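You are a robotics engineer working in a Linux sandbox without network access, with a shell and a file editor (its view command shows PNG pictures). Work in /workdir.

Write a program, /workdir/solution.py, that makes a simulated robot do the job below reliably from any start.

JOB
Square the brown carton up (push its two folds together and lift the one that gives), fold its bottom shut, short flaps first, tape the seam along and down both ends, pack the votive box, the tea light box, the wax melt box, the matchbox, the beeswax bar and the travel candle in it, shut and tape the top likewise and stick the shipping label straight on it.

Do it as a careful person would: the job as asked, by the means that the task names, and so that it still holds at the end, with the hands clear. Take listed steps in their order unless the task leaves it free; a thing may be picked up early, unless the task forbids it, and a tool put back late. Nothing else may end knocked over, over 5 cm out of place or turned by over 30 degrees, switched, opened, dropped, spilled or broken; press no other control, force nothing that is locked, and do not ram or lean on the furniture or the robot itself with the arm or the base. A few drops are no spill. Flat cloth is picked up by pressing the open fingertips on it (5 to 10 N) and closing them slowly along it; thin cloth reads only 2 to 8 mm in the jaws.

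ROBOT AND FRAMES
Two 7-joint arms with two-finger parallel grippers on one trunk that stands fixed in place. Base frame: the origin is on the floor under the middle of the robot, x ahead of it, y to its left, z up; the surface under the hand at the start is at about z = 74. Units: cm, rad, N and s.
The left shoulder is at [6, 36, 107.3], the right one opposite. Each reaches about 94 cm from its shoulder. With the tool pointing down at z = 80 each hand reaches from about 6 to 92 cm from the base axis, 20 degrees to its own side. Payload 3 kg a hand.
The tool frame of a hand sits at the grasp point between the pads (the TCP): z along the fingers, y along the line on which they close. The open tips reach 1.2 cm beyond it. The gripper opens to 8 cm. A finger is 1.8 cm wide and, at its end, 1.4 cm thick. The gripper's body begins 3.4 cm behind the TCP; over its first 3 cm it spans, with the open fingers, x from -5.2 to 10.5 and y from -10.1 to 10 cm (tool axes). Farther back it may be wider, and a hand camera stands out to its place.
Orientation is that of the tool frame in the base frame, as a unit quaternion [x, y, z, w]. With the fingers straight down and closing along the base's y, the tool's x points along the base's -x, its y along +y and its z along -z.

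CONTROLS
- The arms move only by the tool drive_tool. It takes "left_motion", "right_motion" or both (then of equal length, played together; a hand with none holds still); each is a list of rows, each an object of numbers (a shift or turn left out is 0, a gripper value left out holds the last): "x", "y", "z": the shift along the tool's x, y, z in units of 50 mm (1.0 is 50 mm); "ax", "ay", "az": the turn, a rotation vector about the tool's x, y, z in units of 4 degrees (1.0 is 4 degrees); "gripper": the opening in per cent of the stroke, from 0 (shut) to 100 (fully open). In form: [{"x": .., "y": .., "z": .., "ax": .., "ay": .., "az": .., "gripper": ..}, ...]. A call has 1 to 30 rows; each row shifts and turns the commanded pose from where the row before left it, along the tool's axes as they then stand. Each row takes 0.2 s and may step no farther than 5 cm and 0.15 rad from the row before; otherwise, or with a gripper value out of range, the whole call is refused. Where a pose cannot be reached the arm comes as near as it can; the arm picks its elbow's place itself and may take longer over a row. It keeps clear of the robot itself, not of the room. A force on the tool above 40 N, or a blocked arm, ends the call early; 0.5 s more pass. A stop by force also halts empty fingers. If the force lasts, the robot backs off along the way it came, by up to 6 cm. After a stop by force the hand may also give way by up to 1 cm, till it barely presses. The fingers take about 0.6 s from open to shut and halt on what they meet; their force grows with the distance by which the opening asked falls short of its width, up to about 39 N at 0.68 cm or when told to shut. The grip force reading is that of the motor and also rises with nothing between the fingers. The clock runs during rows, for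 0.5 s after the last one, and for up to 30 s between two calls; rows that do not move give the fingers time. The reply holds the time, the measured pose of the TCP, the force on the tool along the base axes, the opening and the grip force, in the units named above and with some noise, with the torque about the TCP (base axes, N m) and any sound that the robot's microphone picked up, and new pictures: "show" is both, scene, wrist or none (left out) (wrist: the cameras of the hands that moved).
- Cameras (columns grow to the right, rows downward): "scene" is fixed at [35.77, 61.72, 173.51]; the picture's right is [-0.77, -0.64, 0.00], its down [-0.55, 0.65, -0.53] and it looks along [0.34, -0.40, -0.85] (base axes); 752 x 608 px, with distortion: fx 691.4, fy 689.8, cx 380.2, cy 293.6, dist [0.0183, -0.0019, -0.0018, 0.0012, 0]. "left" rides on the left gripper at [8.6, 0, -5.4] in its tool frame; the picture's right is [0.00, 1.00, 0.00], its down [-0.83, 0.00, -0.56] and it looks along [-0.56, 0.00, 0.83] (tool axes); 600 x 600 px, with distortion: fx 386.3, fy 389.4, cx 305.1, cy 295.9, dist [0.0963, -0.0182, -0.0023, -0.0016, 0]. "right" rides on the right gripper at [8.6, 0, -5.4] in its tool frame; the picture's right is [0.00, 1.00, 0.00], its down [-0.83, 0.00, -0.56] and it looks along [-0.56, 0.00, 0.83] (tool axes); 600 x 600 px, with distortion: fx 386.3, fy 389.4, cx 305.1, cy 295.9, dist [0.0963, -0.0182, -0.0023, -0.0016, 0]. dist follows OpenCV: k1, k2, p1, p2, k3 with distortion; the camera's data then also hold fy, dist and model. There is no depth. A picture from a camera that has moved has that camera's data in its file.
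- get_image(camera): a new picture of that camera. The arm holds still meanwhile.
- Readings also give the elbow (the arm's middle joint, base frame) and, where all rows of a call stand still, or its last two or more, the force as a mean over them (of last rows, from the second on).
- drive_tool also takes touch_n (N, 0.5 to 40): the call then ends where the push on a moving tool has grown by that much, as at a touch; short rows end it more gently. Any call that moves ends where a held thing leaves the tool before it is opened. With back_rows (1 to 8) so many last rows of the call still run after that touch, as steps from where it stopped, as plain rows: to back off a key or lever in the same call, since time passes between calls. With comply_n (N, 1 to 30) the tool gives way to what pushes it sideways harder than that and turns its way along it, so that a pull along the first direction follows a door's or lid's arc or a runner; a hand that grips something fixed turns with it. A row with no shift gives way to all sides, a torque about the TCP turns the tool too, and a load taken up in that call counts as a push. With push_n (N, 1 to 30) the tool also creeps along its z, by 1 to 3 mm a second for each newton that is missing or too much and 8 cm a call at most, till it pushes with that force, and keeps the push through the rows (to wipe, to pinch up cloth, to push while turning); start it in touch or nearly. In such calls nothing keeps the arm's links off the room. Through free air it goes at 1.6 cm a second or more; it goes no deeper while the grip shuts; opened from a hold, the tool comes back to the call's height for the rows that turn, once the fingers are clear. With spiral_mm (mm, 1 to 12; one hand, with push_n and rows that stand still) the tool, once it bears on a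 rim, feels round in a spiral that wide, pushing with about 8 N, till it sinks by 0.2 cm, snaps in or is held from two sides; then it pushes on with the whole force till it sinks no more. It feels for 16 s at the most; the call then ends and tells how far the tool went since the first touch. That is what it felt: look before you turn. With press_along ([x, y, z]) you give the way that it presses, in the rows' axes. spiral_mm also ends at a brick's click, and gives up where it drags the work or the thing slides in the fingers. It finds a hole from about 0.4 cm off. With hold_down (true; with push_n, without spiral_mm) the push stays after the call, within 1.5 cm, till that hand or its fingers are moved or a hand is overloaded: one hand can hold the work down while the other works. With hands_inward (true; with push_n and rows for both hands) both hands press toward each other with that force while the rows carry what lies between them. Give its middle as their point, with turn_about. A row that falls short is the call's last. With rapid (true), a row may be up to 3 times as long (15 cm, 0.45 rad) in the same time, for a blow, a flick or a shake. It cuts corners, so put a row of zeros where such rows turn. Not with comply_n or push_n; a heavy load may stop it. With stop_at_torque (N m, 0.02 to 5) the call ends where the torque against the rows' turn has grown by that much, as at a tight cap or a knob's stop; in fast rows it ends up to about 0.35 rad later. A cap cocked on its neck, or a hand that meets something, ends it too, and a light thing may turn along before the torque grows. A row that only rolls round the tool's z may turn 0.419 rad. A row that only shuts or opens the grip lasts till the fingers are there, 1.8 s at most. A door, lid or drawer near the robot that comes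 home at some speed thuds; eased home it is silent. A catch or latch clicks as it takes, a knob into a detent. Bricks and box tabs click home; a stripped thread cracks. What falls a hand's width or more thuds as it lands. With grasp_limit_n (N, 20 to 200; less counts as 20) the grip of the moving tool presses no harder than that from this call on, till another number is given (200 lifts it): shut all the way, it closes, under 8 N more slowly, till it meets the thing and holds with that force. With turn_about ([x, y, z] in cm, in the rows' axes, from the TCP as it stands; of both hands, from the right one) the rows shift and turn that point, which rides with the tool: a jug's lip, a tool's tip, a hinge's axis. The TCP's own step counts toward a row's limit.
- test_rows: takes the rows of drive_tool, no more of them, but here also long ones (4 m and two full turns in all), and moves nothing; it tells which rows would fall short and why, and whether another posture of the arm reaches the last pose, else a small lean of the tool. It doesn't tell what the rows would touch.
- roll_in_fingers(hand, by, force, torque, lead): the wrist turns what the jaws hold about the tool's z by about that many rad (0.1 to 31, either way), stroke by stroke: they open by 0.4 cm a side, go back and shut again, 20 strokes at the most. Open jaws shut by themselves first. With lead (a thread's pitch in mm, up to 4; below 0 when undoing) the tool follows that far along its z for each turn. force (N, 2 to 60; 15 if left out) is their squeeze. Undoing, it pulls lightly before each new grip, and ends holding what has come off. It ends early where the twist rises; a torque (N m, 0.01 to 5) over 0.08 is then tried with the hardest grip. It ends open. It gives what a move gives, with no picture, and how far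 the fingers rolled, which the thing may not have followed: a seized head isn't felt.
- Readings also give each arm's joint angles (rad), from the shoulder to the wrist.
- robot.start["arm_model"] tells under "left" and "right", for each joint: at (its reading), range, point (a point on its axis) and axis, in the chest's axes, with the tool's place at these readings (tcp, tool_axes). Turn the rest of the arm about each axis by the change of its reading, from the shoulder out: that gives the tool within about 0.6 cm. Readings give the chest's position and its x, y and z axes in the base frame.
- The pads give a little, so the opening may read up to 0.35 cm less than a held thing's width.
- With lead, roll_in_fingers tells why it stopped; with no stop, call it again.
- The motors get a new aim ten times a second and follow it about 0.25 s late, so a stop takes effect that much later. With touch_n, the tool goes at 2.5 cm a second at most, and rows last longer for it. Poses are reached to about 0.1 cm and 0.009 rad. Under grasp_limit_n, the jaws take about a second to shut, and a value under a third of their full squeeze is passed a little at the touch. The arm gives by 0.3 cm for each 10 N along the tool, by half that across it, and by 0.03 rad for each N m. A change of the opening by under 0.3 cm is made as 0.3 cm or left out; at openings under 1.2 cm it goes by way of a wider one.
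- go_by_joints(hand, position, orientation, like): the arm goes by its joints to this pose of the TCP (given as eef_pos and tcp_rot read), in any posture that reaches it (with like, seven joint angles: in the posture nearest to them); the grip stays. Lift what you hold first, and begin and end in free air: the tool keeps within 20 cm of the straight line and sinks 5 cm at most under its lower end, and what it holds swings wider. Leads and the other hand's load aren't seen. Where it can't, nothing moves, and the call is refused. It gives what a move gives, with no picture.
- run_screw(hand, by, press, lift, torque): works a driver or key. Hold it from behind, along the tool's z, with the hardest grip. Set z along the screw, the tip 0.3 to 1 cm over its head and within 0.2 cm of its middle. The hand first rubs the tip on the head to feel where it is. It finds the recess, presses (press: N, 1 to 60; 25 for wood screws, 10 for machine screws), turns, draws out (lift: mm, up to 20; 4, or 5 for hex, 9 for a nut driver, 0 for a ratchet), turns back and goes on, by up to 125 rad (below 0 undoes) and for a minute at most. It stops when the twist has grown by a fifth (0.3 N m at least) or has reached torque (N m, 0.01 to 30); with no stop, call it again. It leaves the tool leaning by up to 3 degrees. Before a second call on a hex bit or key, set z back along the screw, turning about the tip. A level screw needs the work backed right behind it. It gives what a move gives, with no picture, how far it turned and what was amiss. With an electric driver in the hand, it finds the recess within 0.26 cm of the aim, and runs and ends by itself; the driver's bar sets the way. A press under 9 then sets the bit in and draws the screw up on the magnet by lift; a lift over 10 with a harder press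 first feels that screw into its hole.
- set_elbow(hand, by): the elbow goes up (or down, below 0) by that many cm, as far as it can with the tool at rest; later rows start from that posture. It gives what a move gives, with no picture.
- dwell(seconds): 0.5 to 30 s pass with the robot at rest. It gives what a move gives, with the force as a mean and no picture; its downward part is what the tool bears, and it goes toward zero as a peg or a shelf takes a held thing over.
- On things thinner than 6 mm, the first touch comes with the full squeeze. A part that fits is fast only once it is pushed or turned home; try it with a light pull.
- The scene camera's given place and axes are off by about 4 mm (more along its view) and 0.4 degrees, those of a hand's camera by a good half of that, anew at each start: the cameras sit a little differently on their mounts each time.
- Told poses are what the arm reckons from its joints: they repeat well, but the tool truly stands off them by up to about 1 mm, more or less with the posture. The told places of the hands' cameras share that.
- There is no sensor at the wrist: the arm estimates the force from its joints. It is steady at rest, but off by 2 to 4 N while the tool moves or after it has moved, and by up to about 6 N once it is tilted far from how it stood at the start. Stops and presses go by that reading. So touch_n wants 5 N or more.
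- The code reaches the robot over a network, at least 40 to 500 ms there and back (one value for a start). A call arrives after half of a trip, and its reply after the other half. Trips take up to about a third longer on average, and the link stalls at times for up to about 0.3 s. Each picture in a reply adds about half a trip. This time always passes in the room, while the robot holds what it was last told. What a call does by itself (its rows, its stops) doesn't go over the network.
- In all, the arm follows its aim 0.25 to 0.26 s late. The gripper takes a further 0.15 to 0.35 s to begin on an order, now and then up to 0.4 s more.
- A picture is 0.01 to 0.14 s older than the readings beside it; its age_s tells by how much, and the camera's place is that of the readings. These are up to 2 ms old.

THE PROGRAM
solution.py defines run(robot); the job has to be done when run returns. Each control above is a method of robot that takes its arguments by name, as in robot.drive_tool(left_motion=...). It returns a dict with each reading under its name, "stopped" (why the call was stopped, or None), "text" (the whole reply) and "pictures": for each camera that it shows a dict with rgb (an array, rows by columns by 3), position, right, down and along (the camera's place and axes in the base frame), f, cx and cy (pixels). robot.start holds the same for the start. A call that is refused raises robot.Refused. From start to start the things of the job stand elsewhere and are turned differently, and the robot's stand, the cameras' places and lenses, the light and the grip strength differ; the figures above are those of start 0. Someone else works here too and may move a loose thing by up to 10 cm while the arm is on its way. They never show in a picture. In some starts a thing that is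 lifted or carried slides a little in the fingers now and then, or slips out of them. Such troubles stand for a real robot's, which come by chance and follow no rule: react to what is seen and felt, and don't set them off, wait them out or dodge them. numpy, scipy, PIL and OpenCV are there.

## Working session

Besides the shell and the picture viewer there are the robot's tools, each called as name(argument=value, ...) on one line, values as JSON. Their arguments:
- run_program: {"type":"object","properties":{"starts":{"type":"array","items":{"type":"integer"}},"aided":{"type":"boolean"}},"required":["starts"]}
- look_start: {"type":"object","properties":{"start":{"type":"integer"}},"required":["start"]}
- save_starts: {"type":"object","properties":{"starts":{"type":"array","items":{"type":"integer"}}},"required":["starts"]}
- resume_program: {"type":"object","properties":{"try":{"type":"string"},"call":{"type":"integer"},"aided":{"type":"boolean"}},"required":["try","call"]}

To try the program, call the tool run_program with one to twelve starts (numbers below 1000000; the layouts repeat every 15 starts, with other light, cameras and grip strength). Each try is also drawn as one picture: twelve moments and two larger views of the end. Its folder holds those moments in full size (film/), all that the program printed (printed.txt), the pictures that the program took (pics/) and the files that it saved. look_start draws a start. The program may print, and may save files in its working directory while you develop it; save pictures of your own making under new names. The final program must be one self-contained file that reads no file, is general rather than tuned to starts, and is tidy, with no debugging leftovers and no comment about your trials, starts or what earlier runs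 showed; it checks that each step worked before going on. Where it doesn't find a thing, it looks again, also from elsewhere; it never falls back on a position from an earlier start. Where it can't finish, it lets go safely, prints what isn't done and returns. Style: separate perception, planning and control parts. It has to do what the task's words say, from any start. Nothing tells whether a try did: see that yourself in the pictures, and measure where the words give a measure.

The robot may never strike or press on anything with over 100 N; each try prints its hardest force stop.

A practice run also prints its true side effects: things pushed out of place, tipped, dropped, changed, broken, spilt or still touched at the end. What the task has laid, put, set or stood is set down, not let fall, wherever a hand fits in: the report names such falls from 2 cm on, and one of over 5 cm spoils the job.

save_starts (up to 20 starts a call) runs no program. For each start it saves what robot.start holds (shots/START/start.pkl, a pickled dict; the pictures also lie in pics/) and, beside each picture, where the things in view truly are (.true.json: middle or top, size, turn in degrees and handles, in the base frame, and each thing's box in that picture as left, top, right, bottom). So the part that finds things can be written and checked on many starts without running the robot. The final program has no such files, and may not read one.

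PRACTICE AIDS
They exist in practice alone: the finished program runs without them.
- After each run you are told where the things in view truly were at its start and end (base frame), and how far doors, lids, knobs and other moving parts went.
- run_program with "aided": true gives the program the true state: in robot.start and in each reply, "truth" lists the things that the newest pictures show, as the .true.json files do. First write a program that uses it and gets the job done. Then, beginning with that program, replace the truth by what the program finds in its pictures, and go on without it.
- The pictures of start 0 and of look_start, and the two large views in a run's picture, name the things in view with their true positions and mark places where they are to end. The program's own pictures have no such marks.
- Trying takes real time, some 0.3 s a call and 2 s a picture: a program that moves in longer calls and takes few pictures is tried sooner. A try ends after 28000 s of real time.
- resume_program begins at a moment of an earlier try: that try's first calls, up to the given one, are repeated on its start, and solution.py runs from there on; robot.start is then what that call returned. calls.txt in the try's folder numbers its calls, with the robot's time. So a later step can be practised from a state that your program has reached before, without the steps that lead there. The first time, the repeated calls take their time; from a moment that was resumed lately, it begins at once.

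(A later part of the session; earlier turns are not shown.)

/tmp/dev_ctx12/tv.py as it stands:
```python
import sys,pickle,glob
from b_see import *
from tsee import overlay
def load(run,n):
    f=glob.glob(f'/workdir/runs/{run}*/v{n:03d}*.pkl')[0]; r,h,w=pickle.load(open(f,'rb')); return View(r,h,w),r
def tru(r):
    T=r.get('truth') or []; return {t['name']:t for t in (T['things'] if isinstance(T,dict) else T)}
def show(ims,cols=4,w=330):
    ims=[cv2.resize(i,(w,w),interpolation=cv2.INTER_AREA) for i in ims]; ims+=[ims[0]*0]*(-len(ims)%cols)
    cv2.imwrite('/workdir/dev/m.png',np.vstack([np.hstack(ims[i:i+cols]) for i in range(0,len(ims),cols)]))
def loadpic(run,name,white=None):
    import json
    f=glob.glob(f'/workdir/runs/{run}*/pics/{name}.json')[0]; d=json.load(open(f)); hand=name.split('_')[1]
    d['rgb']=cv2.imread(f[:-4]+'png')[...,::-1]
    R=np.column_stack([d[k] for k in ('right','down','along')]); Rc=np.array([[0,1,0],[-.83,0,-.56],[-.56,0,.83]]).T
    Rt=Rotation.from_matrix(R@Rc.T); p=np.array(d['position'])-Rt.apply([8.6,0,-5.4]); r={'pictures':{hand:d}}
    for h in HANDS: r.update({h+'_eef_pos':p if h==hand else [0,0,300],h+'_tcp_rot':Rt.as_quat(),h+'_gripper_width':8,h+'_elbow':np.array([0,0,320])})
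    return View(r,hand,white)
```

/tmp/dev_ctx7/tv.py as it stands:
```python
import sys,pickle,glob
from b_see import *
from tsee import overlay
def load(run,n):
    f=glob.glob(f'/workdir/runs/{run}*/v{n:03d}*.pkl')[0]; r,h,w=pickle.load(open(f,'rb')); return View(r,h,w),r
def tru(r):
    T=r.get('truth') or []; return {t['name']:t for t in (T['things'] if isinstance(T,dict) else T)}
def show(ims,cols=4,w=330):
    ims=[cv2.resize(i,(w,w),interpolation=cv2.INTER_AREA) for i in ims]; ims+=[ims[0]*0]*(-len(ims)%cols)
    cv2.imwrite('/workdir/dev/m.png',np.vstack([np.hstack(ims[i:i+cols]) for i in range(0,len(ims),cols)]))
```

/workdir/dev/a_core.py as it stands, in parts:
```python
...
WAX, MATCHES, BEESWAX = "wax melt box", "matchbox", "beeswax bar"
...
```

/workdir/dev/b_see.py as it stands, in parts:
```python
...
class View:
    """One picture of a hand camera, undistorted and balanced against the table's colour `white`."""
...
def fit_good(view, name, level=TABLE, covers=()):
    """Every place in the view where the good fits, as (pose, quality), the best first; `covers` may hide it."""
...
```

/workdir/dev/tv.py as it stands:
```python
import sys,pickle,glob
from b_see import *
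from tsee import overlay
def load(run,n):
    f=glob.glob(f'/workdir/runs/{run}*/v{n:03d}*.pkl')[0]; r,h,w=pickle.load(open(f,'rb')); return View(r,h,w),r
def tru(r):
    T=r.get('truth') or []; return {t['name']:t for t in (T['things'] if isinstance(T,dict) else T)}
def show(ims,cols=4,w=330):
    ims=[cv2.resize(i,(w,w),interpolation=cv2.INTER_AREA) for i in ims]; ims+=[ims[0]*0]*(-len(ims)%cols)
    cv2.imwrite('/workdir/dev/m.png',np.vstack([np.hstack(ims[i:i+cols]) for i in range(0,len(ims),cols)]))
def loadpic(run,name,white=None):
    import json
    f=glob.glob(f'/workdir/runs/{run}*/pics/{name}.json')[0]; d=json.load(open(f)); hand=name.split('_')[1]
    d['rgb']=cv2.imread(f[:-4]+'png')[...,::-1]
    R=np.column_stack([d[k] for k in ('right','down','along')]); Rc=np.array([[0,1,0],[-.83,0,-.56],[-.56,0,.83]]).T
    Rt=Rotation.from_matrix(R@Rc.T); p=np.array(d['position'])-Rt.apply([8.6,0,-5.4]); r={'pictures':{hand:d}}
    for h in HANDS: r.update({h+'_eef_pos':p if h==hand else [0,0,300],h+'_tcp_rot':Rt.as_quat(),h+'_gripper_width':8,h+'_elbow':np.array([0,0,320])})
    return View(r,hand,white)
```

```bash
cd /workdir/dev; cat dbg2.py last.py t48.py build.py; ls ../runs/096_start64 | tr '\n' ' ' | cut -c1-3000
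```

```text
import os, pickle, sys, traceback
from c_plan import *  #D
DBG = dict(calls=0, shots=[], truth={}, resume=None, until=None, line=[], n=0, abort=False)
def say(s, end='; '):
    with open('log.txt', 'a') as f: f.write(s + end)
def count(control):
    DBG['calls'] += 1
    if DBG['calls'] > 1200: raise SystemExit
def where(): return '<'.join(f'{t.name}' for t in reversed(traceback.extract_stack()[-7:-2]) if t.name not in ('follow','drive','move','shift','press','travel','swing','persist','run','<module>'))
def note(arms, why):
    if 'changed by as much' not in str(why): say(f"!{DBG['calls']} {where()}: {str(why)[:130]}")
def rep(a, tag=''):
    say(tag + ' ' + ' '.join((f"{h[0].upper()}{a.pose(h).p.round(1).tolist()}" if not tag else '') + f"F{a.force(h).round().astype(int).tolist()}w{a.jaw(h):.1f}" for h in HANDS).replace(', ', ','))
def tlog(t, tag):
    a = t.arms; r = t.roller()
    if r[0] > 12.8 and not a.sounds or tag is None: return
    say(f"{r[0]:.1f},{r[2]:.1f}T{a.torque(RIGHT)@t.e2:.1f}F{a.force(RIGHT)[2]:.0f}" + (f"w{a.jaw(RIGHT):.1f}" if abs(a.jaw(RIGHT)-2.2) > 0.1 else '') + ''.join(s[0] for s in a.sounds), end=' ')
def keep(reply, hand, view):
    T = reply.get('truth') or []
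    T = {t['name']: t for t in (T['things'] if isinstance(T, dict) else T)}
    DBG['shots'] = DBG['shots'][-1:] + [T]; DBG['n'] = DBG['calls']
    pickle.dump((dict(reply), hand, view.white), open(f"v{DBG['calls']:03d}{hand[0]}.pkl", 'wb'))
def cmp_flat(name, pose, q):
    t = DBG['shots'][-1].get(name); n = name.split()[-1 if name[0] in 'rs' else 0][:3]
    if pose is None: return say(f"{n}@{DBG['n']} unseen")
    if not t: return say(f"{n} q{q:.2f}") if 0 < q < 0.7 else None
    e = (pose.p - t['centre'])[:2]; a = 0 if name == CANDLE else wrap(pose.yaw - t['yaw'], 90)
    if np.abs(e).max() > 0.45 or abs(a) > 3: say(f"{n} e{e[0]:.1f},{e[1]:.1f},{a:.0f}" + (f" q{q:.2f}" if q else ''))
def cmp_carton(c, q, views):
    T = {}
    for s in DBG['shots'][-len(views):]: T.update(s)
    o = f"C@{DBG['n']} q{q:.2f} " + ','.join(f'{v:.1f}' if i < 2 else f'{v:.0f}' for i, v in enumerate(c.values))
    try:
        t = T['brown carton']; w = [s['now'] for n, s in T.items() if n.endswith(('left wall', 'right wall'))]
        th = w[0] if w else 180 - T['brown carton back wall']['now']
        if isinstance(c, LyingCarton):
            e = c.hinge + 11 * c.across - t['centre']; o += f" e{e[0]:.1f},{e[1]:.1f},{wrap(c.values[2]-t['yaw']-90):.0f},{c.skew-th:.0f}"
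        else:
            e1 = heading(wrap(t['yaw'], 180)); f = np.array(t['centre']); e2 = np.cross(Z, e1)
            n = np.sign((c.rim.p - f) @ e2); e = c.rim.p - (f + n * e2 * (0.2 + 8 * sin(th)) + heading(t['yaw']) * 8 * cos(th))
            o += f" e{e[0]:.1f},{e[1]:.1f},{wrap(c.values[2]-t['yaw'],180):.0f} th{th:.0f} " 
        if np.abs(e[:2]).max() < 0.45 and q > 0.7: o = f"C{DBG['n']} " + (f"{c.values[0]:.0f},{c.values[1]:.0f},{c.values[2]:.0f} s{th:.0f}")
    except Exception: pass
    say(o)
def failed(job):
    e = sys.exc_info()[1]; say(f"\nFAILED@{DBG['calls']} {str(e)[:70]} " + ' '.join([f'{t.name}:{t.lineno}' for t in traceback.extract_tb(e.__traceback__)][1:-1])); rep(job.arms)
    if DBG['abort']: raise SystemExit
def see_packed(job, name):
    t = DBG['shots'][-1].get(name)
    if t and (abs(job.carton.floor.local(t['centre'])[0]) > 0.9 or t['tilt'] > 3 or abs(job.carton.floor.local(t['centre'])[1] - (-3.5 if name == TEA else SLOTS[name][0])) > 0.5): say(f"in {job.carton.floor.local(t['centre']).round(1).tolist()} y{wrap(t['yaw']-job.carton.floor.yaw-90,90):.0f} t{t['tilt']}".replace(', ', ','))
def stage(job, what):
    say(f"\n[{DBG['calls']}] {what.split()[0]}:", end=' ')
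    pickle.dump({k: plain(v) for k, v in job.__dict__.items() if k not in ('arms', 'put_back')}, open(f"state{DBG['calls']}.pkl", 'wb'))
    DBG.setdefault('stages', []).append(what); pickle.dump(what, open(f"what{DBG['calls']}.pkl", 'wb'))
    return DBG['until'] is not None and DBG['until'] in what
def plain(v):
    if isinstance(v, dict): return {k: plain(x) for k, x in v.items()}
    if isinstance(v, Pose): return ('Pose', v.p, v.R)
    if isinstance(v, LyingCarton): return ('LyingCarton', *v.values)
    if isinstance(v, StandingCarton): return ('StandingCarton', v.upright, *v.values)
    return v
def unplain(v):
    if isinstance(v, dict): return {k: unplain(x) for k, x in v.items()}
    return globals()[v[0]](*v[1:]) if isinstance(v, tuple) else v
def restore(job, steps):
    if not DBG['resume']: return steps
    folder, n = DBG['resume']; DBG['calls'] = n
    job.__dict__.update(unplain(pickle.load(open(f'/workdir/runs/{folder}/state{n}.pkl', 'rb'))))
    what = pickle.load(open(f'/workdir/runs/{folder}/what{n}.pkl', 'rb'))
    return steps[[s[0] for s in steps].index(what):]
"""last.py RUN n1 n2 ... [cols w]: montage of kept views"""
from tv import *
run=sys.argv[1]; fs=sorted(glob.glob(f'/workdir/runs/{run}*/v*.pkl')); print([f.split('/')[-1][1:-4] for f in fs] if len(fs)<40 else '')
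sel=[f for k in sys.argv[2].split(',') for f in ([fs[int(k[1:])]] if k[0]=='i' else [g for g in fs if g.split('/')[-1][1:4]==k.zfill(3)])]
ims=[]
for f in sel:
    r,h,w=pickle.load(open(f,'rb')); ims.append(np.ascontiguousarray(r['pictures'][h]['rgb'][...,::-1]))
show(ims,*map(int,sys.argv[3:]))
import pickle,glob
from c_plan import *
from b_see import reported_pose
for f in sorted(glob.glob('/workdir/runs/095_start48/v3[1-4]*l.pkl')):
    r,h,w=pickle.load(open(f,'rb')); p=reported_pose(r,LEFT); T=r['truth']; T=T['things'] if isinstance(T,dict) else T
    t=[t for t in T if t['name']==TEA]
    print(f[-8:-4],p.p.round(1),p.R[:,2].round(2),round(lean(p.R)[1]),np.degrees(r['left_joint angles']).round().astype(int),round(spare_reach(LEFT,p),1),t and (np.round(t[0]['centre'],1).tolist(),round(t[0]['yaw']),t[0]['tilt']))
"""build.py [final] [key=value ...] -> /workdir/solution.py"""
import sys,re,os
os.chdir('/workdir/dev'); final='final' in sys.argv; out=[]
for f in ['a_core','b_see','c_plan']+([] if final else ['dbg2'])+['d_control','e_job']:
    L=[l for l in open(f+'.py').read().split('\n') if not (l.endswith('#D') and (final or l.startswith('from ')))]
    out.append('\n'.join(L).strip('\n'))
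s='\n\n\n'.join(out)+'\n'
if not final: s+=''.join(f"DBG[{a.split('=')[0]!r}] = {a.split('=',1)[1]}\n" for a in sys.argv[1:])
open('/workdir/solution.py','w').write(s); compile(s,'solution','exec'); print(len(s.split('\n')),'lines')
calls.txt film film.png log.txt pics printed.txt solution.py state0.pkl state123.pkl state13.pkl state144.pkl state240.pkl state242.pkl state267.pkl state60.pkl v003r.pkl v005r.pkl v009l.pkl v011l.pkl v013l.pkl v016l.pkl v026l.pkl v029l.pkl v040l.pkl v043l.pkl v051l.pkl v060l.pkl v062l.pkl v064r.pkl v072l.pkl v074r.pkl v076l.pkl v077r.pkl v094l.pkl v098r.pkl v101l.pkl v102r.pkl v119l.pkl v123r.pkl v125l.pkl v127r.pkl v131l.pkl v132r.pkl v141l.pkl v144r.pkl v146l.pkl v148r.pkl v150l.pkl v151r.pkl v158l.pkl v163r.pkl v165l.pkl v166r.pkl v184r.pkl v186r.pkl v188r.pkl v191r.pkl v195r.pkl v224r.pkl v228r.pkl v236l.pkl v240r.pkl v242r.pkl v244l.pkl v246r.pkl v251l.pkl v252r.pkl v265l.pkl v267r.pkl v269l.pkl v271r.pkl v273l.pkl v274r.pkl v282l.pkl v286r.pkl v289l.pkl v291l.pkl v297l.pkl v306l.pkl v310l.pkl v312r.pkl v315l.pkl v318l.pkl v325l.pkl v332l.pkl v336l.pkl v339l.pkl v346l.pkl v353l.pkl v357l.pkl v360l.pkl v365l.pkl v368l.pkl v373l.pkl v375l.pkl v380l.pkl v383l.pkl v388l.pkl v391l.pkl v396l.pkl v399l.pkl what0.pkl what123.pkl what13.pkl what144.pkl what240.pkl what242.pkl what267.pkl what60.pkl 
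```

```bash
cd /workdir/dev; ./rp last.py 096_start64 357,360,368 3 600
```

```text
(no output)
```

View /workdir/dev/m.png

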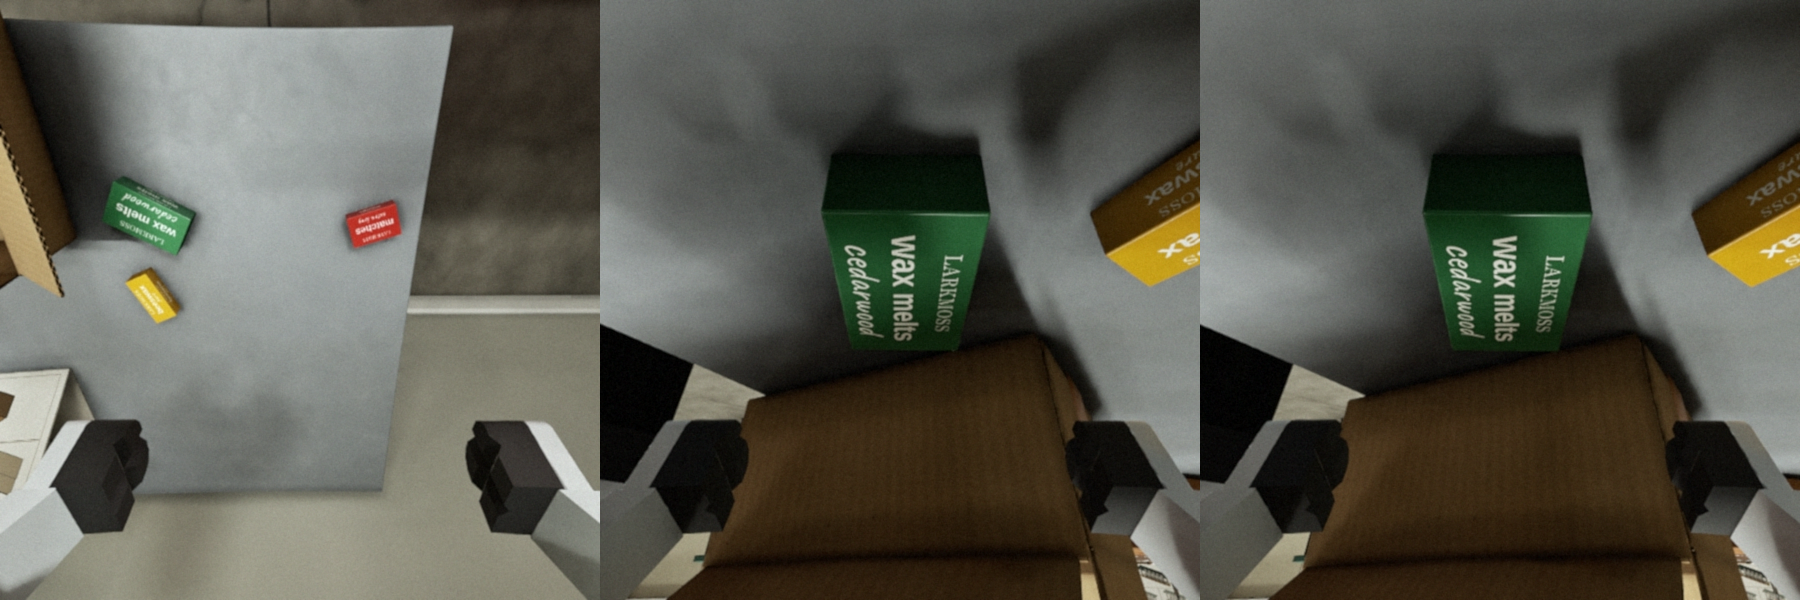

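```bash
cd /workdir/dev; cat > t64.py <<'E'
import pickle,glob
from b_see import *
for n in (357,360,365,368):
    r,h,w=pickle.load(open(f'/workdir/runs/096_start64/v{n}l.pkl','rb')); v=View(r,h,w)
    T=r['truth']; T={t['name']:t for t in (T['things'] if isinstance(T,dict) else T)}
    for name in (WAX,MATCHES,BEESWAX):
        f=fit_good(v,name)
        print(n,name,[(p.p[:2].round(1).tolist(),round(p.yaw),round(q,2)) for p,q in f[:3]], name in T and (np.round(T[name]['centre'],1).tolist(),round(T[name]['yaw'])))
E
./rp t64.py
```

```text
357 wax melt box [([70.6, 25.9], 62, np.float64(0.96)), ([70.6, 25.9], 62, np.float64(0.96)), ([70.6, 25.9], 62, np.float64(0.96))] ([70.7, 26.1, 75.4], -119)
357 matchbox [([71.7, 52.4], -72, np.float64(0.93)), ([71.7, 52.4], 107, np.float64(0.93)), ([71.7, 52.4], 108, np.float64(0.93))] ([71.6, 52.0, 74.9], -72)
357 beeswax bar [([81.3, 24.2], 26, np.float64(0.92)), ([81.3, 24.2], 26, np.float64(0.92)), ([79.9, 23.4], 121, np.float64(0.24))] ([81.2, 24.3, 75.1], -156)
360 wax melt box [([70.8, 26.1], 62, np.float64(0.94)), ([70.8, 26.1], 62, np.float64(0.94)), ([70.8, 26.1], 62, np.float64(0.94))] ([70.7, 26.1, 75.4], -119)
360 matchbox [] ([71.6, 52.0, 74.9], -72)
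360 beeswax bar [([80.6, 21.7], 113, np.float64(0.67)), ([81.6, 24.0], 23, np.float64(0.44)), ([81.6, 24.0], 23, np.float64(0.44))] ([81.2, 24.3, 75.1], -156)
365 wax melt box [([70.6, 25.9], 62, np.float64(0.96)), ([70.6, 25.9], 62, np.float64(0.96)), ([70.6, 25.9], 62, np.float64(0.96))] ([70.7, 26.1, 75.4], -119)
365 matchbox [([71.7, 52.3], -73, np.float64(0.94)), ([71.7, 52.3], 107, np.float64(0.94)), ([71.7, 52.3], 107, np.float64(0.93))] ([71.6, 52.0, 74.9], -72)
365 beeswax bar [([81.4, 24.1], 25, np.float64(0.94)), ([81.4, 24.1], 25, np.float64(0.94)), ([81.4, 24.1], -155, np.float64(0.94))] ([81.2, 24.3, 75.1], -156)
368 wax melt box [([70.8, 26.2], 61, np.float64(0.94)), ([70.8, 26.2], 61, np.float64(0.94)), ([70.8, 26.2], 61, np.float64(0.94))] ([70.7, 26.1, 75.4], -119)
368 matchbox [] ([71.6, 52.0, 74.9], -72)
368 beeswax bar [([80.6, 21.7], 113, np.float64(0.68)), ([80.6, 21.7], 113, np.float64(0.68)), ([81.6, 24.0], 23, np.float64(0.44))] ([81.2, 24.3, 75.1], -156)
```

```bash
cd /workdir/dev; cat c_plan.py
```

```text
from a_core import *  #D


# ======================================================================================================================
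# Planning: reach, clearance, and the poses of the hands in each step
# ======================================================================================================================

PARK = {LEFT: Pose([44, 46, 110], DOWN, 8), RIGHT: Pose([44, -36, 110], DOWN, 8)}


def spare_reach(hand, pose):
    """How much farther the arm could stretch at this pose."""
    along = pose.R[:, 2]
    wrist = pose.p - 21.0 * along - SHOULDER[hand]
    return 71.2 - math.hypot(np.linalg.norm(np.cross(wrist, along)) - 8.8, wrist @ along)


def within_reach(hand, pose, spare):
    """The pose, drawn toward the shoulder if the arm would have less reach to spare."""
    return pose.shifted(max(0, spare - spare_reach(hand, pose)) * unit(SHOULDER[hand] - pose.p))


def forearm_end(hand, pose):
    along, wrist = pose.R[:, 2], pose.at(0, 0, -21)
    return wrist + 8.8 * unit(np.cross(along, np.cross(SHOULDER[hand] - wrist, along)))


def wrist_bend(hand, pose):
    """About how far the fingers point up from the line of the forearm, which they can by 27."""
    line, along = forearm_end(hand, pose) - SHOULDER[hand], pose.R[:, 2]
    length = np.linalg.norm(line)
    forearm = math.acos(min((39.3 ** 2 + length ** 2 - 32.7 ** 2) / (2 * 39.3 * length), 1)) - math.asin(line[2] / length)
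    return 12 + math.degrees(forearm - math.atan2(-along[2], along[:2] @ unit(line[:2])))


def lean(R):
    """Split a tool frame into the swing of its fingers from straight down (a rotation vector) and the camera's heading."""
    axis = np.cross(-Z, R[:, 2])
    swing = axis * math.atan2(np.linalg.norm(axis), -R[2, 2]) / max(np.linalg.norm(axis), 1e-9)
    return swing, bearing(Rotation.from_rotvec(-swing).apply(R[:, 0]))


def wrist_roll(hand, pose):
    """About how far the last joint stands from the middle of its range, which ends at 164 either way."""
    return wrap(lean(pose.R)[1] - bearing(pose.p - SHOULDER[hand]) - 135 * SIDE[hand])


def plain_posture(hand, pose):
    """Rough joint angles for the pose with the elbow up."""
    turn, roll = bearing(pose.p - SHOULDER[hand]), wrist_roll(hand, pose)
    return [-SIDE[hand] * turn, 0, 0, 126, 0, 57, SIDE[hand] * roll - 45]


def swing_over(hand, start, goal):
    """Waypoints from one pose to another that turn the hand the way its last joint allows."""
    (swing0, camera0), (swing1, _) = lean(start.R), lean(goal.R)
    turn = (wrist_roll(hand, goal) + bearing(goal.p - SHOULDER[hand])
            - wrist_roll(hand, start) - bearing(start.p - SHOULDER[hand]))
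    count = int(max(abs(turn), math.degrees(np.linalg.norm(swing1 - swing0))) / 22.4) + 1
    return [Pose(start.p + (goal.p - start.p) * share,
                 Rotation.from_rotvec(swing0 + (swing1 - swing0) * share).as_matrix() @ tool_axes(-Z, heading(camera0 + turn * share)),
                 goal.jaw) for share in np.arange(1, count + 1) / count]


def carrying_way(start, goal, load, level):
    """The left hand's way from over one pose to over another, high enough that it and its load stay above a level."""
    points = np.vstack([load, *(box(*corners) for corners in hand_boxes(8))])
    way = [pose.shifted((level - pose.carry(points)[:, 2].min()) * Z) for pose in (start, *swing_over(LEFT, start, goal))]
    return [pose.shifted(max(0, 1 - spare_reach(LEFT, pose)) * unit((SHOULDER[LEFT] - pose.p) * [1, 1, 0])) for pose in way[:-1]] + way[-1:]


def eye_pose(eye, target):
    """The open hand with its camera at `eye` and the target a little off the picture's middle, clear of the fingers."""
    sight = unit(np.subtract(target, eye))
    ahead = heading(bearing(sight))
    return Pose.placing([8.6, 0, -5.4], eye, rot(np.cross(Z, ahead), 24) @ tool_axes(sight, -ahead), 8)


def gap(points, others):
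    return float(cKDTree(points).query(others)[0].min(initial=99))


def hand_gap(pose, jaw, points):
    """The least distance from the hand's parts to any of the points."""
    boxes, local = hand_boxes(jaw), pose.local(points)
    local = local[np.linalg.norm(local, axis=1) < 20]
    beyond = np.maximum(boxes[:, :1] - local, local - boxes[:, 1:])
    return float((np.linalg.norm(np.maximum(beyond, 0), axis=2) + np.minimum(beyond.max(axis=2), 0)).min(initial=99))


def wrist_gap(hand, pose, points):
    """The least distance from the wrist and the forearm to any of the points."""
    wrist, inner = pose.at(0, 0, -21), forearm_end(hand, pose)
    back = unit(SHOULDER[hand] - inner)
    return min(float(np.linalg.norm(points - centre, axis=1).min(initial=99)) - radius
               for centre, radius in ((pose.at(0, 0, -14), 5), (wrist, 6), (inner, 7.5), (inner + 10 * back, 6), (inner + 20 * back, 5)))


def fold_fingers(carton, lane):
    """Both shut hands outside the folds of the nearly flat carton, `lane` along the tube from its middle."""
    axis, across, low = carton.axis, carton.across, TABLE + TIP + 0.1
    left, right = carton.hinge + lane * axis + (LONG + 1.7) * across, carton.fold(carton.skew) + lane * axis - 1.7 * across
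    return {LEFT: Pose([*left[:2], low], tool_axes(-Z, across), 0),
            RIGHT: Pose([*right[:2], max(low + 0.05, right[2] - 0.4)], tool_axes(-Z, -across), 0)}


def plan_lane(carton, obstacles):
    """Where along the folds the fingers have most room: (merit, room, lane)."""
    choices = []
    for lane in np.arange(-3, 3.1, 1.0):
        room = min(min(hand_gap(pose, 0, obstacles), spare_reach(hand, pose), 1.2) for hand, pose in fold_fingers(carton, lane).items())
        choices.append((room - abs(lane) / 15, room, lane))
    return max(choices)


def plan_drag(carton, obstacles):
    """The shift of the flat carton that leaves room for the fingers at both folds."""
    tree, body, choices = cKDTree(obstacles), cloud(carton.parts()), []
    present = tree.query(body)[0].min()
    for by in (left * Y - back * X for back in range(0, 13, 2) for left in range(-4, 5)):
        if carton.hinge[0] + by[0] > 60 or not by[0]:
            free = min(tree.query(body + share * by, distance_upper_bound=2)[0].min() for share in (0.5, 1))
            choices.append((plan_lane(carton.shifted(by), obstacles)[0] + min(free - min(present, 1), 0) - np.linalg.norm(by) / 40, by))
    return max(choices, key=lambda choice: choice[0])[1]


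def brace_pose(carton):
    """The left fingers against the left fold, the hand leaning away from the wall that rises there."""
    corner = carton.hinge + (LONG - 0.4 + 0.5 * ramp(carton.skew, 45, 85)) * carton.across + 0.7 * Z
    return Pose.placing([-0.9, 0, TIP], corner, rot(carton.axis, -28) @ tool_axes(-Z, carton.across), 0)


def hook_pose(carton, skew, sink=0.0):
    """The right hand over the raised fold: one fingertip on the back wall, the other outside the right wall."""
    across, tilt, half = carton.across, 20, 2.0
    fingers, closing = sin(tilt) * across - cos(tilt) * Z, cos(tilt) * across + sin(tilt) * Z
    inner, outer, fold = TIP * fingers + half * closing, TIP * fingers - half * closing, carton.fold(skew)
    height = fold[2] + CARD - sink - inner[2]
    drop = fold[2] - (height + outer[2])
    by_tip = (drop * cos(skew) - CARD) / sin(skew)
    by_pad = (drop + CARD / 2) * sin(tilt) / cos(tilt) - CARD * sin(skew)
    return Pose(fold * [1, 1, 0] + (min(by_tip, by_pad) - outer @ across) * across + height * Z, tool_axes(fingers, -carton.axis), 2 * half)


def brace_room(carton, lane, obstacles):
    brace = brace_pose(carton).shifted(lane * carton.axis)
    return min(hand_gap(brace.shifted(out * carton.across), 0, obstacles) for out in (0, 2))


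def plan_creasing_lane(carton, obstacles):
    """Where along the tube the one hand has room to brace it, and the other can reach over."""
    def merit(lane):
        reach = spare_reach(RIGHT, hook_pose(carton, 137).shifted(lane * carton.axis))
        return min(brace_room(carton, lane, obstacles), 0.8) + min(reach, 0.8) - abs(lane) / 10

    return max((-3, -2, -1, 0, 1, 2, 3), key=merit)


def plan_opening_shift(carton, lane, obstacles):
    """Where to slide the half-open carton, so that the right arm can take its fold all the way over."""
    choices = []
    for back in range(0, 11):
        for right in range(2, 15):
            by = -back * X - right * carton.across
            moved = carton.shifted(by, 35)
            room = min(gap(cloud(moved.parts() + moved.shifted(0, 137).parts()), obstacles), brace_room(moved, lane, obstacles))
            reach = spare_reach(RIGHT, hook_pose(moved, 137))
            if moved.hinge[0] > 60 or not back:
                choices.append((3 * min(room, 1.5) + min(reach, 4) - abs(moved.middle[0] - 67) / 8 - abs(moved.hinge[1] + 5) / 10, by))
    return max(choices, key=lambda choice: choice[0])[1]


def gun_grasp(gun, grip=GUN_GRASP):
    return Pose(gun.at(*ROLLER), gun.R) * grip


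def gun_frame(roller, travel, slope):
    """The gun with its roller at a point, the handle leading and `slope` degrees above level."""
    u, v = -cos(slope) * travel - sin(slope) * Z, -sin(slope) * travel + cos(slope) * Z
    return Pose(roller, np.column_stack([u, v, np.cross(u, v)]))


def held_gun(hand, grip):
    return [(hand * grip.inverse()).carry(part - ROLLER) for part in GUN_PARTS]


def carried_low(hand, grip, clearance):
    """The hand at the height where the gun in it clears the table by that much, and its body the feeder."""
    gun, body = np.vstack(held_gun(hand, grip)), hand.carry(box(*hand_boxes(0)[0]))
    return hand.shifted(max(TABLE + clearance - gun[:, 2].min(), LABEL_LEVEL + min(clearance, 2) - body[:, 2].min()) * Z)


def gun_turn(flat, raised, grip, clearance):
    """Low waypoints over the gun's place that turn the hand from `flat` to the orientation `raised`, with no swing to the right."""
    def right_end(hand):
        return np.vstack(held_gun(hand, grip))[:, 1].min()

    way, drawn_in = [], (flat.p[0] - 73) * X
    for share in np.linspace(0, 1, 10):
        camera = unit(flat.R[:, 0] + share * (raised[:, 0] - flat.R[:, 0]))
        fingers = flat.R[:, 2] + min(1.5 * share, 1) * (raised[:, 2] - flat.R[:, 2])
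        hand = Pose(flat.p - min(2 * share, 1) * drawn_in, tool_axes(fingers - camera * (camera @ fingers), camera))
        way.append(carried_low(hand.shifted(max(right_end(flat) - right_end(hand), 0) * Y), grip, clearance))
    return way


def beside(top, hand):
    """The hand moved sideways till the gun in it is clear of the carton's right wall."""
    return hand.shifted(min(-15 - top.local(hand.p)[1], 0) * top.R[:, 1])


def plan_slide(gun, place, obstacles):
    """The gun's poses on the best way over the table to its place, from a search over where its roll is and how it is turned."""
    home, spacing = np.array([22, 14, 25]), np.array([1.5, 1.5, 8.0])
    goal = np.r_[place.at(*GUN_HUB)[:2], place.yaw]
    nodes = goal + (np.moveaxis(np.indices((34, 50, 51)), 0, -1) - home) * spacing
    spots, outline = nodes[:, :, 0, :2], np.unique(np.round((cloud(GUN_PARTS) - GUN_HUB)[:, :2] / 1.5), axis=0) * 1.5
    tree = cKDTree(np.unique(np.round(obstacles[obstacles[:, 2] < GUN_LEVEL + 3, :2]), axis=0))
    rubbing = [1.5 - np.minimum(tree.query(spots[:, :, None] + outline @ rot(Z, -yaw)[:2, :2], distance_upper_bound=1.5)[0], 1.5)
               for yaw in nodes[0, 0, :, 2]]
    astray = np.maximum(TABLE_EDGE + 6 - spots[..., 0], np.linalg.norm(spots - SHOULDER[RIGHT][:2], axis=2) - 80)
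    cost = 3 * np.stack([part.sum(axis=2) for part in rubbing], axis=2) + 10 * np.maximum(astray, 0)[..., None]
    moves = np.moveaxis(np.indices((3, 3, 3)), 0, -1) - 1
    lengths, remaining = np.linalg.norm(moves, axis=3), np.full(cost.shape, 1e9)
    remaining[tuple(home)] = 0
    for _ in range(100):
        remaining = np.minimum(remaining, grey_erosion(remaining, structure=-lengths, mode="nearest") + cost)
    off = np.r_[gun.at(*GUN_HUB)[:2] - goal[:2], wrap(gun.yaw - place.yaw)]
    node, poses = np.clip(home + np.round(off / spacing).astype(int), 0, np.subtract(cost.shape, 1)), [gun]
    while remaining[tuple(node)] > 0 and len(poses) < 100:
        around = np.clip(node + moves.reshape(-1, 3), 0, np.subtract(cost.shape, 1))
        node = around[np.argmin(remaining[tuple(around.T)] + 0.99 * lengths.ravel())]
        x, y, yaw = nodes[tuple(node)]
        poses.append(Pose.placing(GUN_HUB, [x, y, GUN_LEVEL + GUN_HUB[2]], rot(Z, yaw)))
    return poses


def sliding_way(poses, obstacles):
    """The way of the open fingertips on the gun's roll, through as many of its poses as there is room for."""
    best = []
    for tilt, off, jaw in ((0, 0, 6), (10, 0, 6), (-10, 0, 6), (11, 3.6, 3.5), (-11, -3.6, 3.5)):
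        for turn in range(0, 360, 15):
            touch = Pose.placing([0, 0, TIP], GUN_HUB + off * heading(turn), rot(Z, turn) @ rot(Y, tilt) @ DOWN, jaw)
            way = itertools.takewhile(lambda hand: judge_grip(hand, obstacles, RIGHT) > 0, (gun * touch for gun in poses))
            best = max(best, list(way), key=len)
    return best


def plan_station(gun, obstacles):
    """Where the carton is to stand: within reach of both arms, clear of the goods and of the hand that takes the gun."""
    def merit(spot):
        walls, flared = (cloud(StandingCarton(True, *spot, 0, 90, 0, flap, 0, flap).parts()) for flap in (0, -100))
        reach = spare_reach(RIGHT, gun_frame([spot[0] + LONG / 2 + 4, spot[1], TABLE + 5], -X, 87) * GUN_GRASP)
        return (min(gap(walls, obstacles), hand_gap(gun_grasp(gun), 6, walls), 4) + min(gap(flared, obstacles), 5) / 3
                + min(reach, 1.5) - abs(spot[0] - 63) / 4 - abs(spot[1] - 9) / 8)

    return Pose.level(*max(((x, y) for x in (61, 62, 63) for y in range(4, 15)), key=merit), TABLE, 0)


def on_flap(crease, inward, R, angle, reach):
    """The pose whose shut fingertips touch the outer face of a flap, `reach` from its crease."""
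    along, normal = cos(angle) * Z + sin(angle) * inward, sin(angle) * Z - cos(angle) * inward
    bulge = np.abs(normal @ R[:, :2]) @ [0.9, 1.4]
    return Pose.placing([0, 0, TIP], crease + reach * along + (CARD + bulge) * normal, R, 0)


# The goods go into two stacks in the lane that the short flaps leave free, in this order. For each: its place across
# the carton, its height over the floor, the lean of the hand, and how far off the good's middle the hand grips.
SLOTS = {TEA: (-0.8, 0.0, 25, 2.0), VOTIVE: (3.7, 0.0, 28, 0.0), CANDLE: (-4.4, 3.4, -5, 0.0),
         WAX: (3.1, 4.2, 18, 0.0), MATCHES: (-4.0, 7.1, 0, 0.0), BEESWAX: (3.3, 7.0, 10, 0.0)}


def slot_pose(carton, name):
    return carton.floor * Pose.level(0, *SLOTS[name][:2], 90)


def grip_on(name, tilt, offset=0.0, turn=0.0, roll=0.0):
    """The hand in the frame of a good, opened a little wider: leaning back from its camera by `tilt`, sideways by `roll`."""
    length, width, height = SIZE[name]
    skew = 0 if name == CANDLE else wrap(turn, 90)
    jaw = ((width if abs(wrap(turn, 180)) < 45 else length) + 1.8 * abs(sin(skew))) / cos(skew) + 2.0 + 2 * abs(sin(roll))
    level = max(height - (0.3 if name == TEA and offset > 0 else 0.7), TIP * cos(tilt) + 0.9 * abs(sin(tilt)) + (jaw / 2 + 1.4) * abs(sin(roll)) + 0.25)
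    return Pose([*(offset * heading(turn - skew))[:2], level], rot(Z, turn) @ rot(X, roll) @ rot(Y, -tilt) @ tool_axes(-Z, X), jaw)


def judge_grip(pose, obstacles, hand=LEFT):
    """Above zero where the hand can take this grip; the larger, the more room it has."""
    reach = min(spare_reach(hand, pose) - 0.6, spare_reach(hand, pose.backed(5)))
    limits = min(max(reach, reach / 2), (156 - abs(wrist_roll(hand, pose))) / 20, 9.2 - pose.jaw, 1.0)
    if limits < -0.6:
        return limits
    lowest = pose.carry(np.vstack([box(*corners) for corners in hand_boxes(0)[:3]]))[:, 2].min()
    return min(limits, (28 - wrist_bend(hand, pose)) / 5, lowest - TABLE - 0.3, wrist_gap(hand, pose, obstacles) - 1,
               *(hand_gap(pose.backed(back), min(pose.jaw, 8), obstacles) - 0.3 for back in (0, 2.5, 5, 8)))


def packing_grip(name, good, obstacles):
    """The grip that takes the good just as it is to be set in the carton, with its merit."""
    grips = [grip_on(name, *SLOTS[name][2:], turn) for turn in range(0, 360, {CANDLE: 15, VOTIVE: 90}.get(name, 180))]
    merit, _, best = max((judge_grip(good * grip, obstacles), -abs(wrist_roll(LEFT, good * grip) + 30), k) for k, grip in enumerate(grips))
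    return merit, grips[best]


def fetching_grip(name, good, obstacles):
    """The plainest grip that takes the good at all, with its merit."""
    choices, best = [], (-999, -9, None)
    for turn in range(0, 360, 15 if name == CANDLE else 90):
        end = -0.8 if name == CANDLE else 1.1 - SIZE[name][0 if turn % 180 == 0 else 1] / 2
        for skew in [0] if name == CANDLE else [0, -12, 12, -24, 24]:
            shapes = [(tilt, offset, roll, 0) for tilt in (0, -10, -20, -27, 10, 20, 30, 40, 50) for offset in (0, end / 2, end) for roll in (0, -6, 6, -12, 12)]
            shapes += [(tilt, end - beyond, 0, beyond) for tilt in (40, 45, 50) for beyond in (0.4, 0.8, 1.2, 1.6)]
            choices += [(abs(tilt) / 60 + abs(skew) / 20 + abs(offset) / 5 + abs(roll) / 16 + 2 * beyond ** 2, tilt, offset, turn + skew, roll)
                        for tilt, offset, roll, beyond in shapes]
    for cost, *shape in sorted(choices):
        if 1 - cost < best[0]:
            break
        grip = grip_on(name, *shape)
        merit = judge_grip(good * grip, obstacles)
        best = max(best, (min(merit, 0.3) * 8 - 2.4 + merit - cost, merit, grip), key=lambda choice: choice[0])
    return best[1:]


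def goods_cloud(goods, but=None):
    return cloud([pose.carry(good_shape(name)) for name, pose in goods.items() if name != but])


def packed_after(name, goods):
    return {other: pose for other, pose in goods.items() if list(SLOTS).index(other) > list(SLOTS).index(name)}


def awkward_goods(goods, fixed):
    """Those that cannot be taken for packing when their turn comes."""
    return [name for name in SLOTS if name in goods
            and packing_grip(name, goods[name], np.vstack([fixed, goods_cloud(packed_after(name, goods))]))[0] < 0.3]


def hidden_goods(goods, fixed):
    """Those that cannot even be fetched when their turn comes."""
    return [name for name in awkward_goods(goods, fixed)
            if fetching_grip(name, goods[name], np.vstack([fixed, goods_cloud(packed_after(name, goods))]))[0] < 0.6]


def plan_staging(name, goods, grip, fixed, table_end):
    """A free place on the table where a good can be set down from this grip and be taken up again for packing."""
    obstacles = np.vstack([fixed, goods_cloud(goods, name)])
    left_by_then = np.vstack([fixed, goods_cloud(packed_after(name, goods))])
    tree, roll = cKDTree(obstacles[:, :2]), wrist_roll(LEFT, goods[name] * grip)
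    clearance = {(x, y): tree.query((x, y))[0] for x in np.arange(58, 82, 1.5) for y in np.arange(min(table_end - 6, 68), 26, -1.5)}
    spots = sorted((spot for spot in clearance if clearance[spot] > SIZE[name][1] / 2 + 1.2),
                   key=lambda spot: abs(spot[0] - 66) / 12 + abs(spot[1] - 48) / 20 - min(clearance[spot], 8))
    allowed = set(awkward_goods(goods, fixed)) - {name}

    def free_places(room, count):
        for spot in spots[:count]:
            places = [Pose.level(*spot, TABLE, goods[name].yaw + turn) for turn in range(0, 360, 20)]
            for place in sorted(places, key=lambda place: abs(wrist_roll(LEFT, place * grip) - roll)):
                if tree.query(goods_cloud({name: place})[:, :2])[0].min() > 1.2 and judge_grip(place * grip, obstacles) > min(room, 9.1 - grip.jaw):
                    yield place

    for room, count, hindered in ((0.6, 40, allowed), (0.1, 150, allowed), (0.1, 300, set(goods))):
        for place in free_places(room, count):
            if packing_grip(name, place, left_by_then)[0] > room + 0.3 and set(awkward_goods({**goods, name: place}, fixed)) <= hindered:
                return place
    return next(free_places(0.3, 300), None) if name in hidden_goods(goods, fixed) else None


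def plan_fetch(awkward, goods, present, reserved, table_end):
    """Which good to move, by which grip and where to: an awkward one, or else a neighbour that is in its way."""
    def grip_for(name, without=None):
        return fetching_grip(name, goods[name], np.vstack([present, goods_cloud({n: goods[n] for n in goods if n != without}, name)]))

    choices = [(name, *grip_for(name)) for name in awkward]
    name, merit, _ = max(choices, key=lambda choice: choice[1])
    if merit < 0.3:
        neighbours = [n for n in goods if n not in awkward and np.linalg.norm(goods[n].p - goods[name].p) < 15]
        choices += [(n, *grip_for(n)) for n in neighbours if grip_for(name, n)[0] > merit + 0.2]
    for name, merit, grip in sorted(choices, key=lambda choice: -choice[1]):
        place = merit > -0.5 and plan_staging(name, goods, grip, np.vstack([present, reserved]), table_end)
        if place:
            return name, grip, place
    return None


# The right hand points nearly level for the label, which it can only with the forearm rolled over: elbow out, or in.
LABEL_POSTURES = [-60, 60, 55, 120, -135, 30, 0], [68, 62, -62, 120, 135, 35, -170]
LABEL_PLACE = Pose.level(0, -3.5, 0, 0)


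def label_axes(forward, pitch):
    return tool_axes(cos(pitch) * forward - sin(pitch) * Z, np.cross(forward, Z))


def label_pinch(label):
    """The hand on the label's free end, which it bends up as it shuts."""
    R = label_axes(label.R[:, 0], 40)
    return Pose(label.at(2.85 - LABEL_LENGTH / 2, 0, 0.3) - 1.85 * R[:, 2], R, 4.8)


def laying_pose(place, slope):
    """The hand that holds the label's near end up at a slope, while its far end touches its place."""
    e1, length = place.R[:, 0], 10.35 - 0.6 * ramp(slope, 35, 14) ** 2
    return Pose(place.at(LABEL_LENGTH / 2 + 0.3, 0, 0) + length * (sin(slope) * Z - cos(slope) * e1), label_axes(e1, 50 + 8 * ramp(slope, 35, 18)))
```

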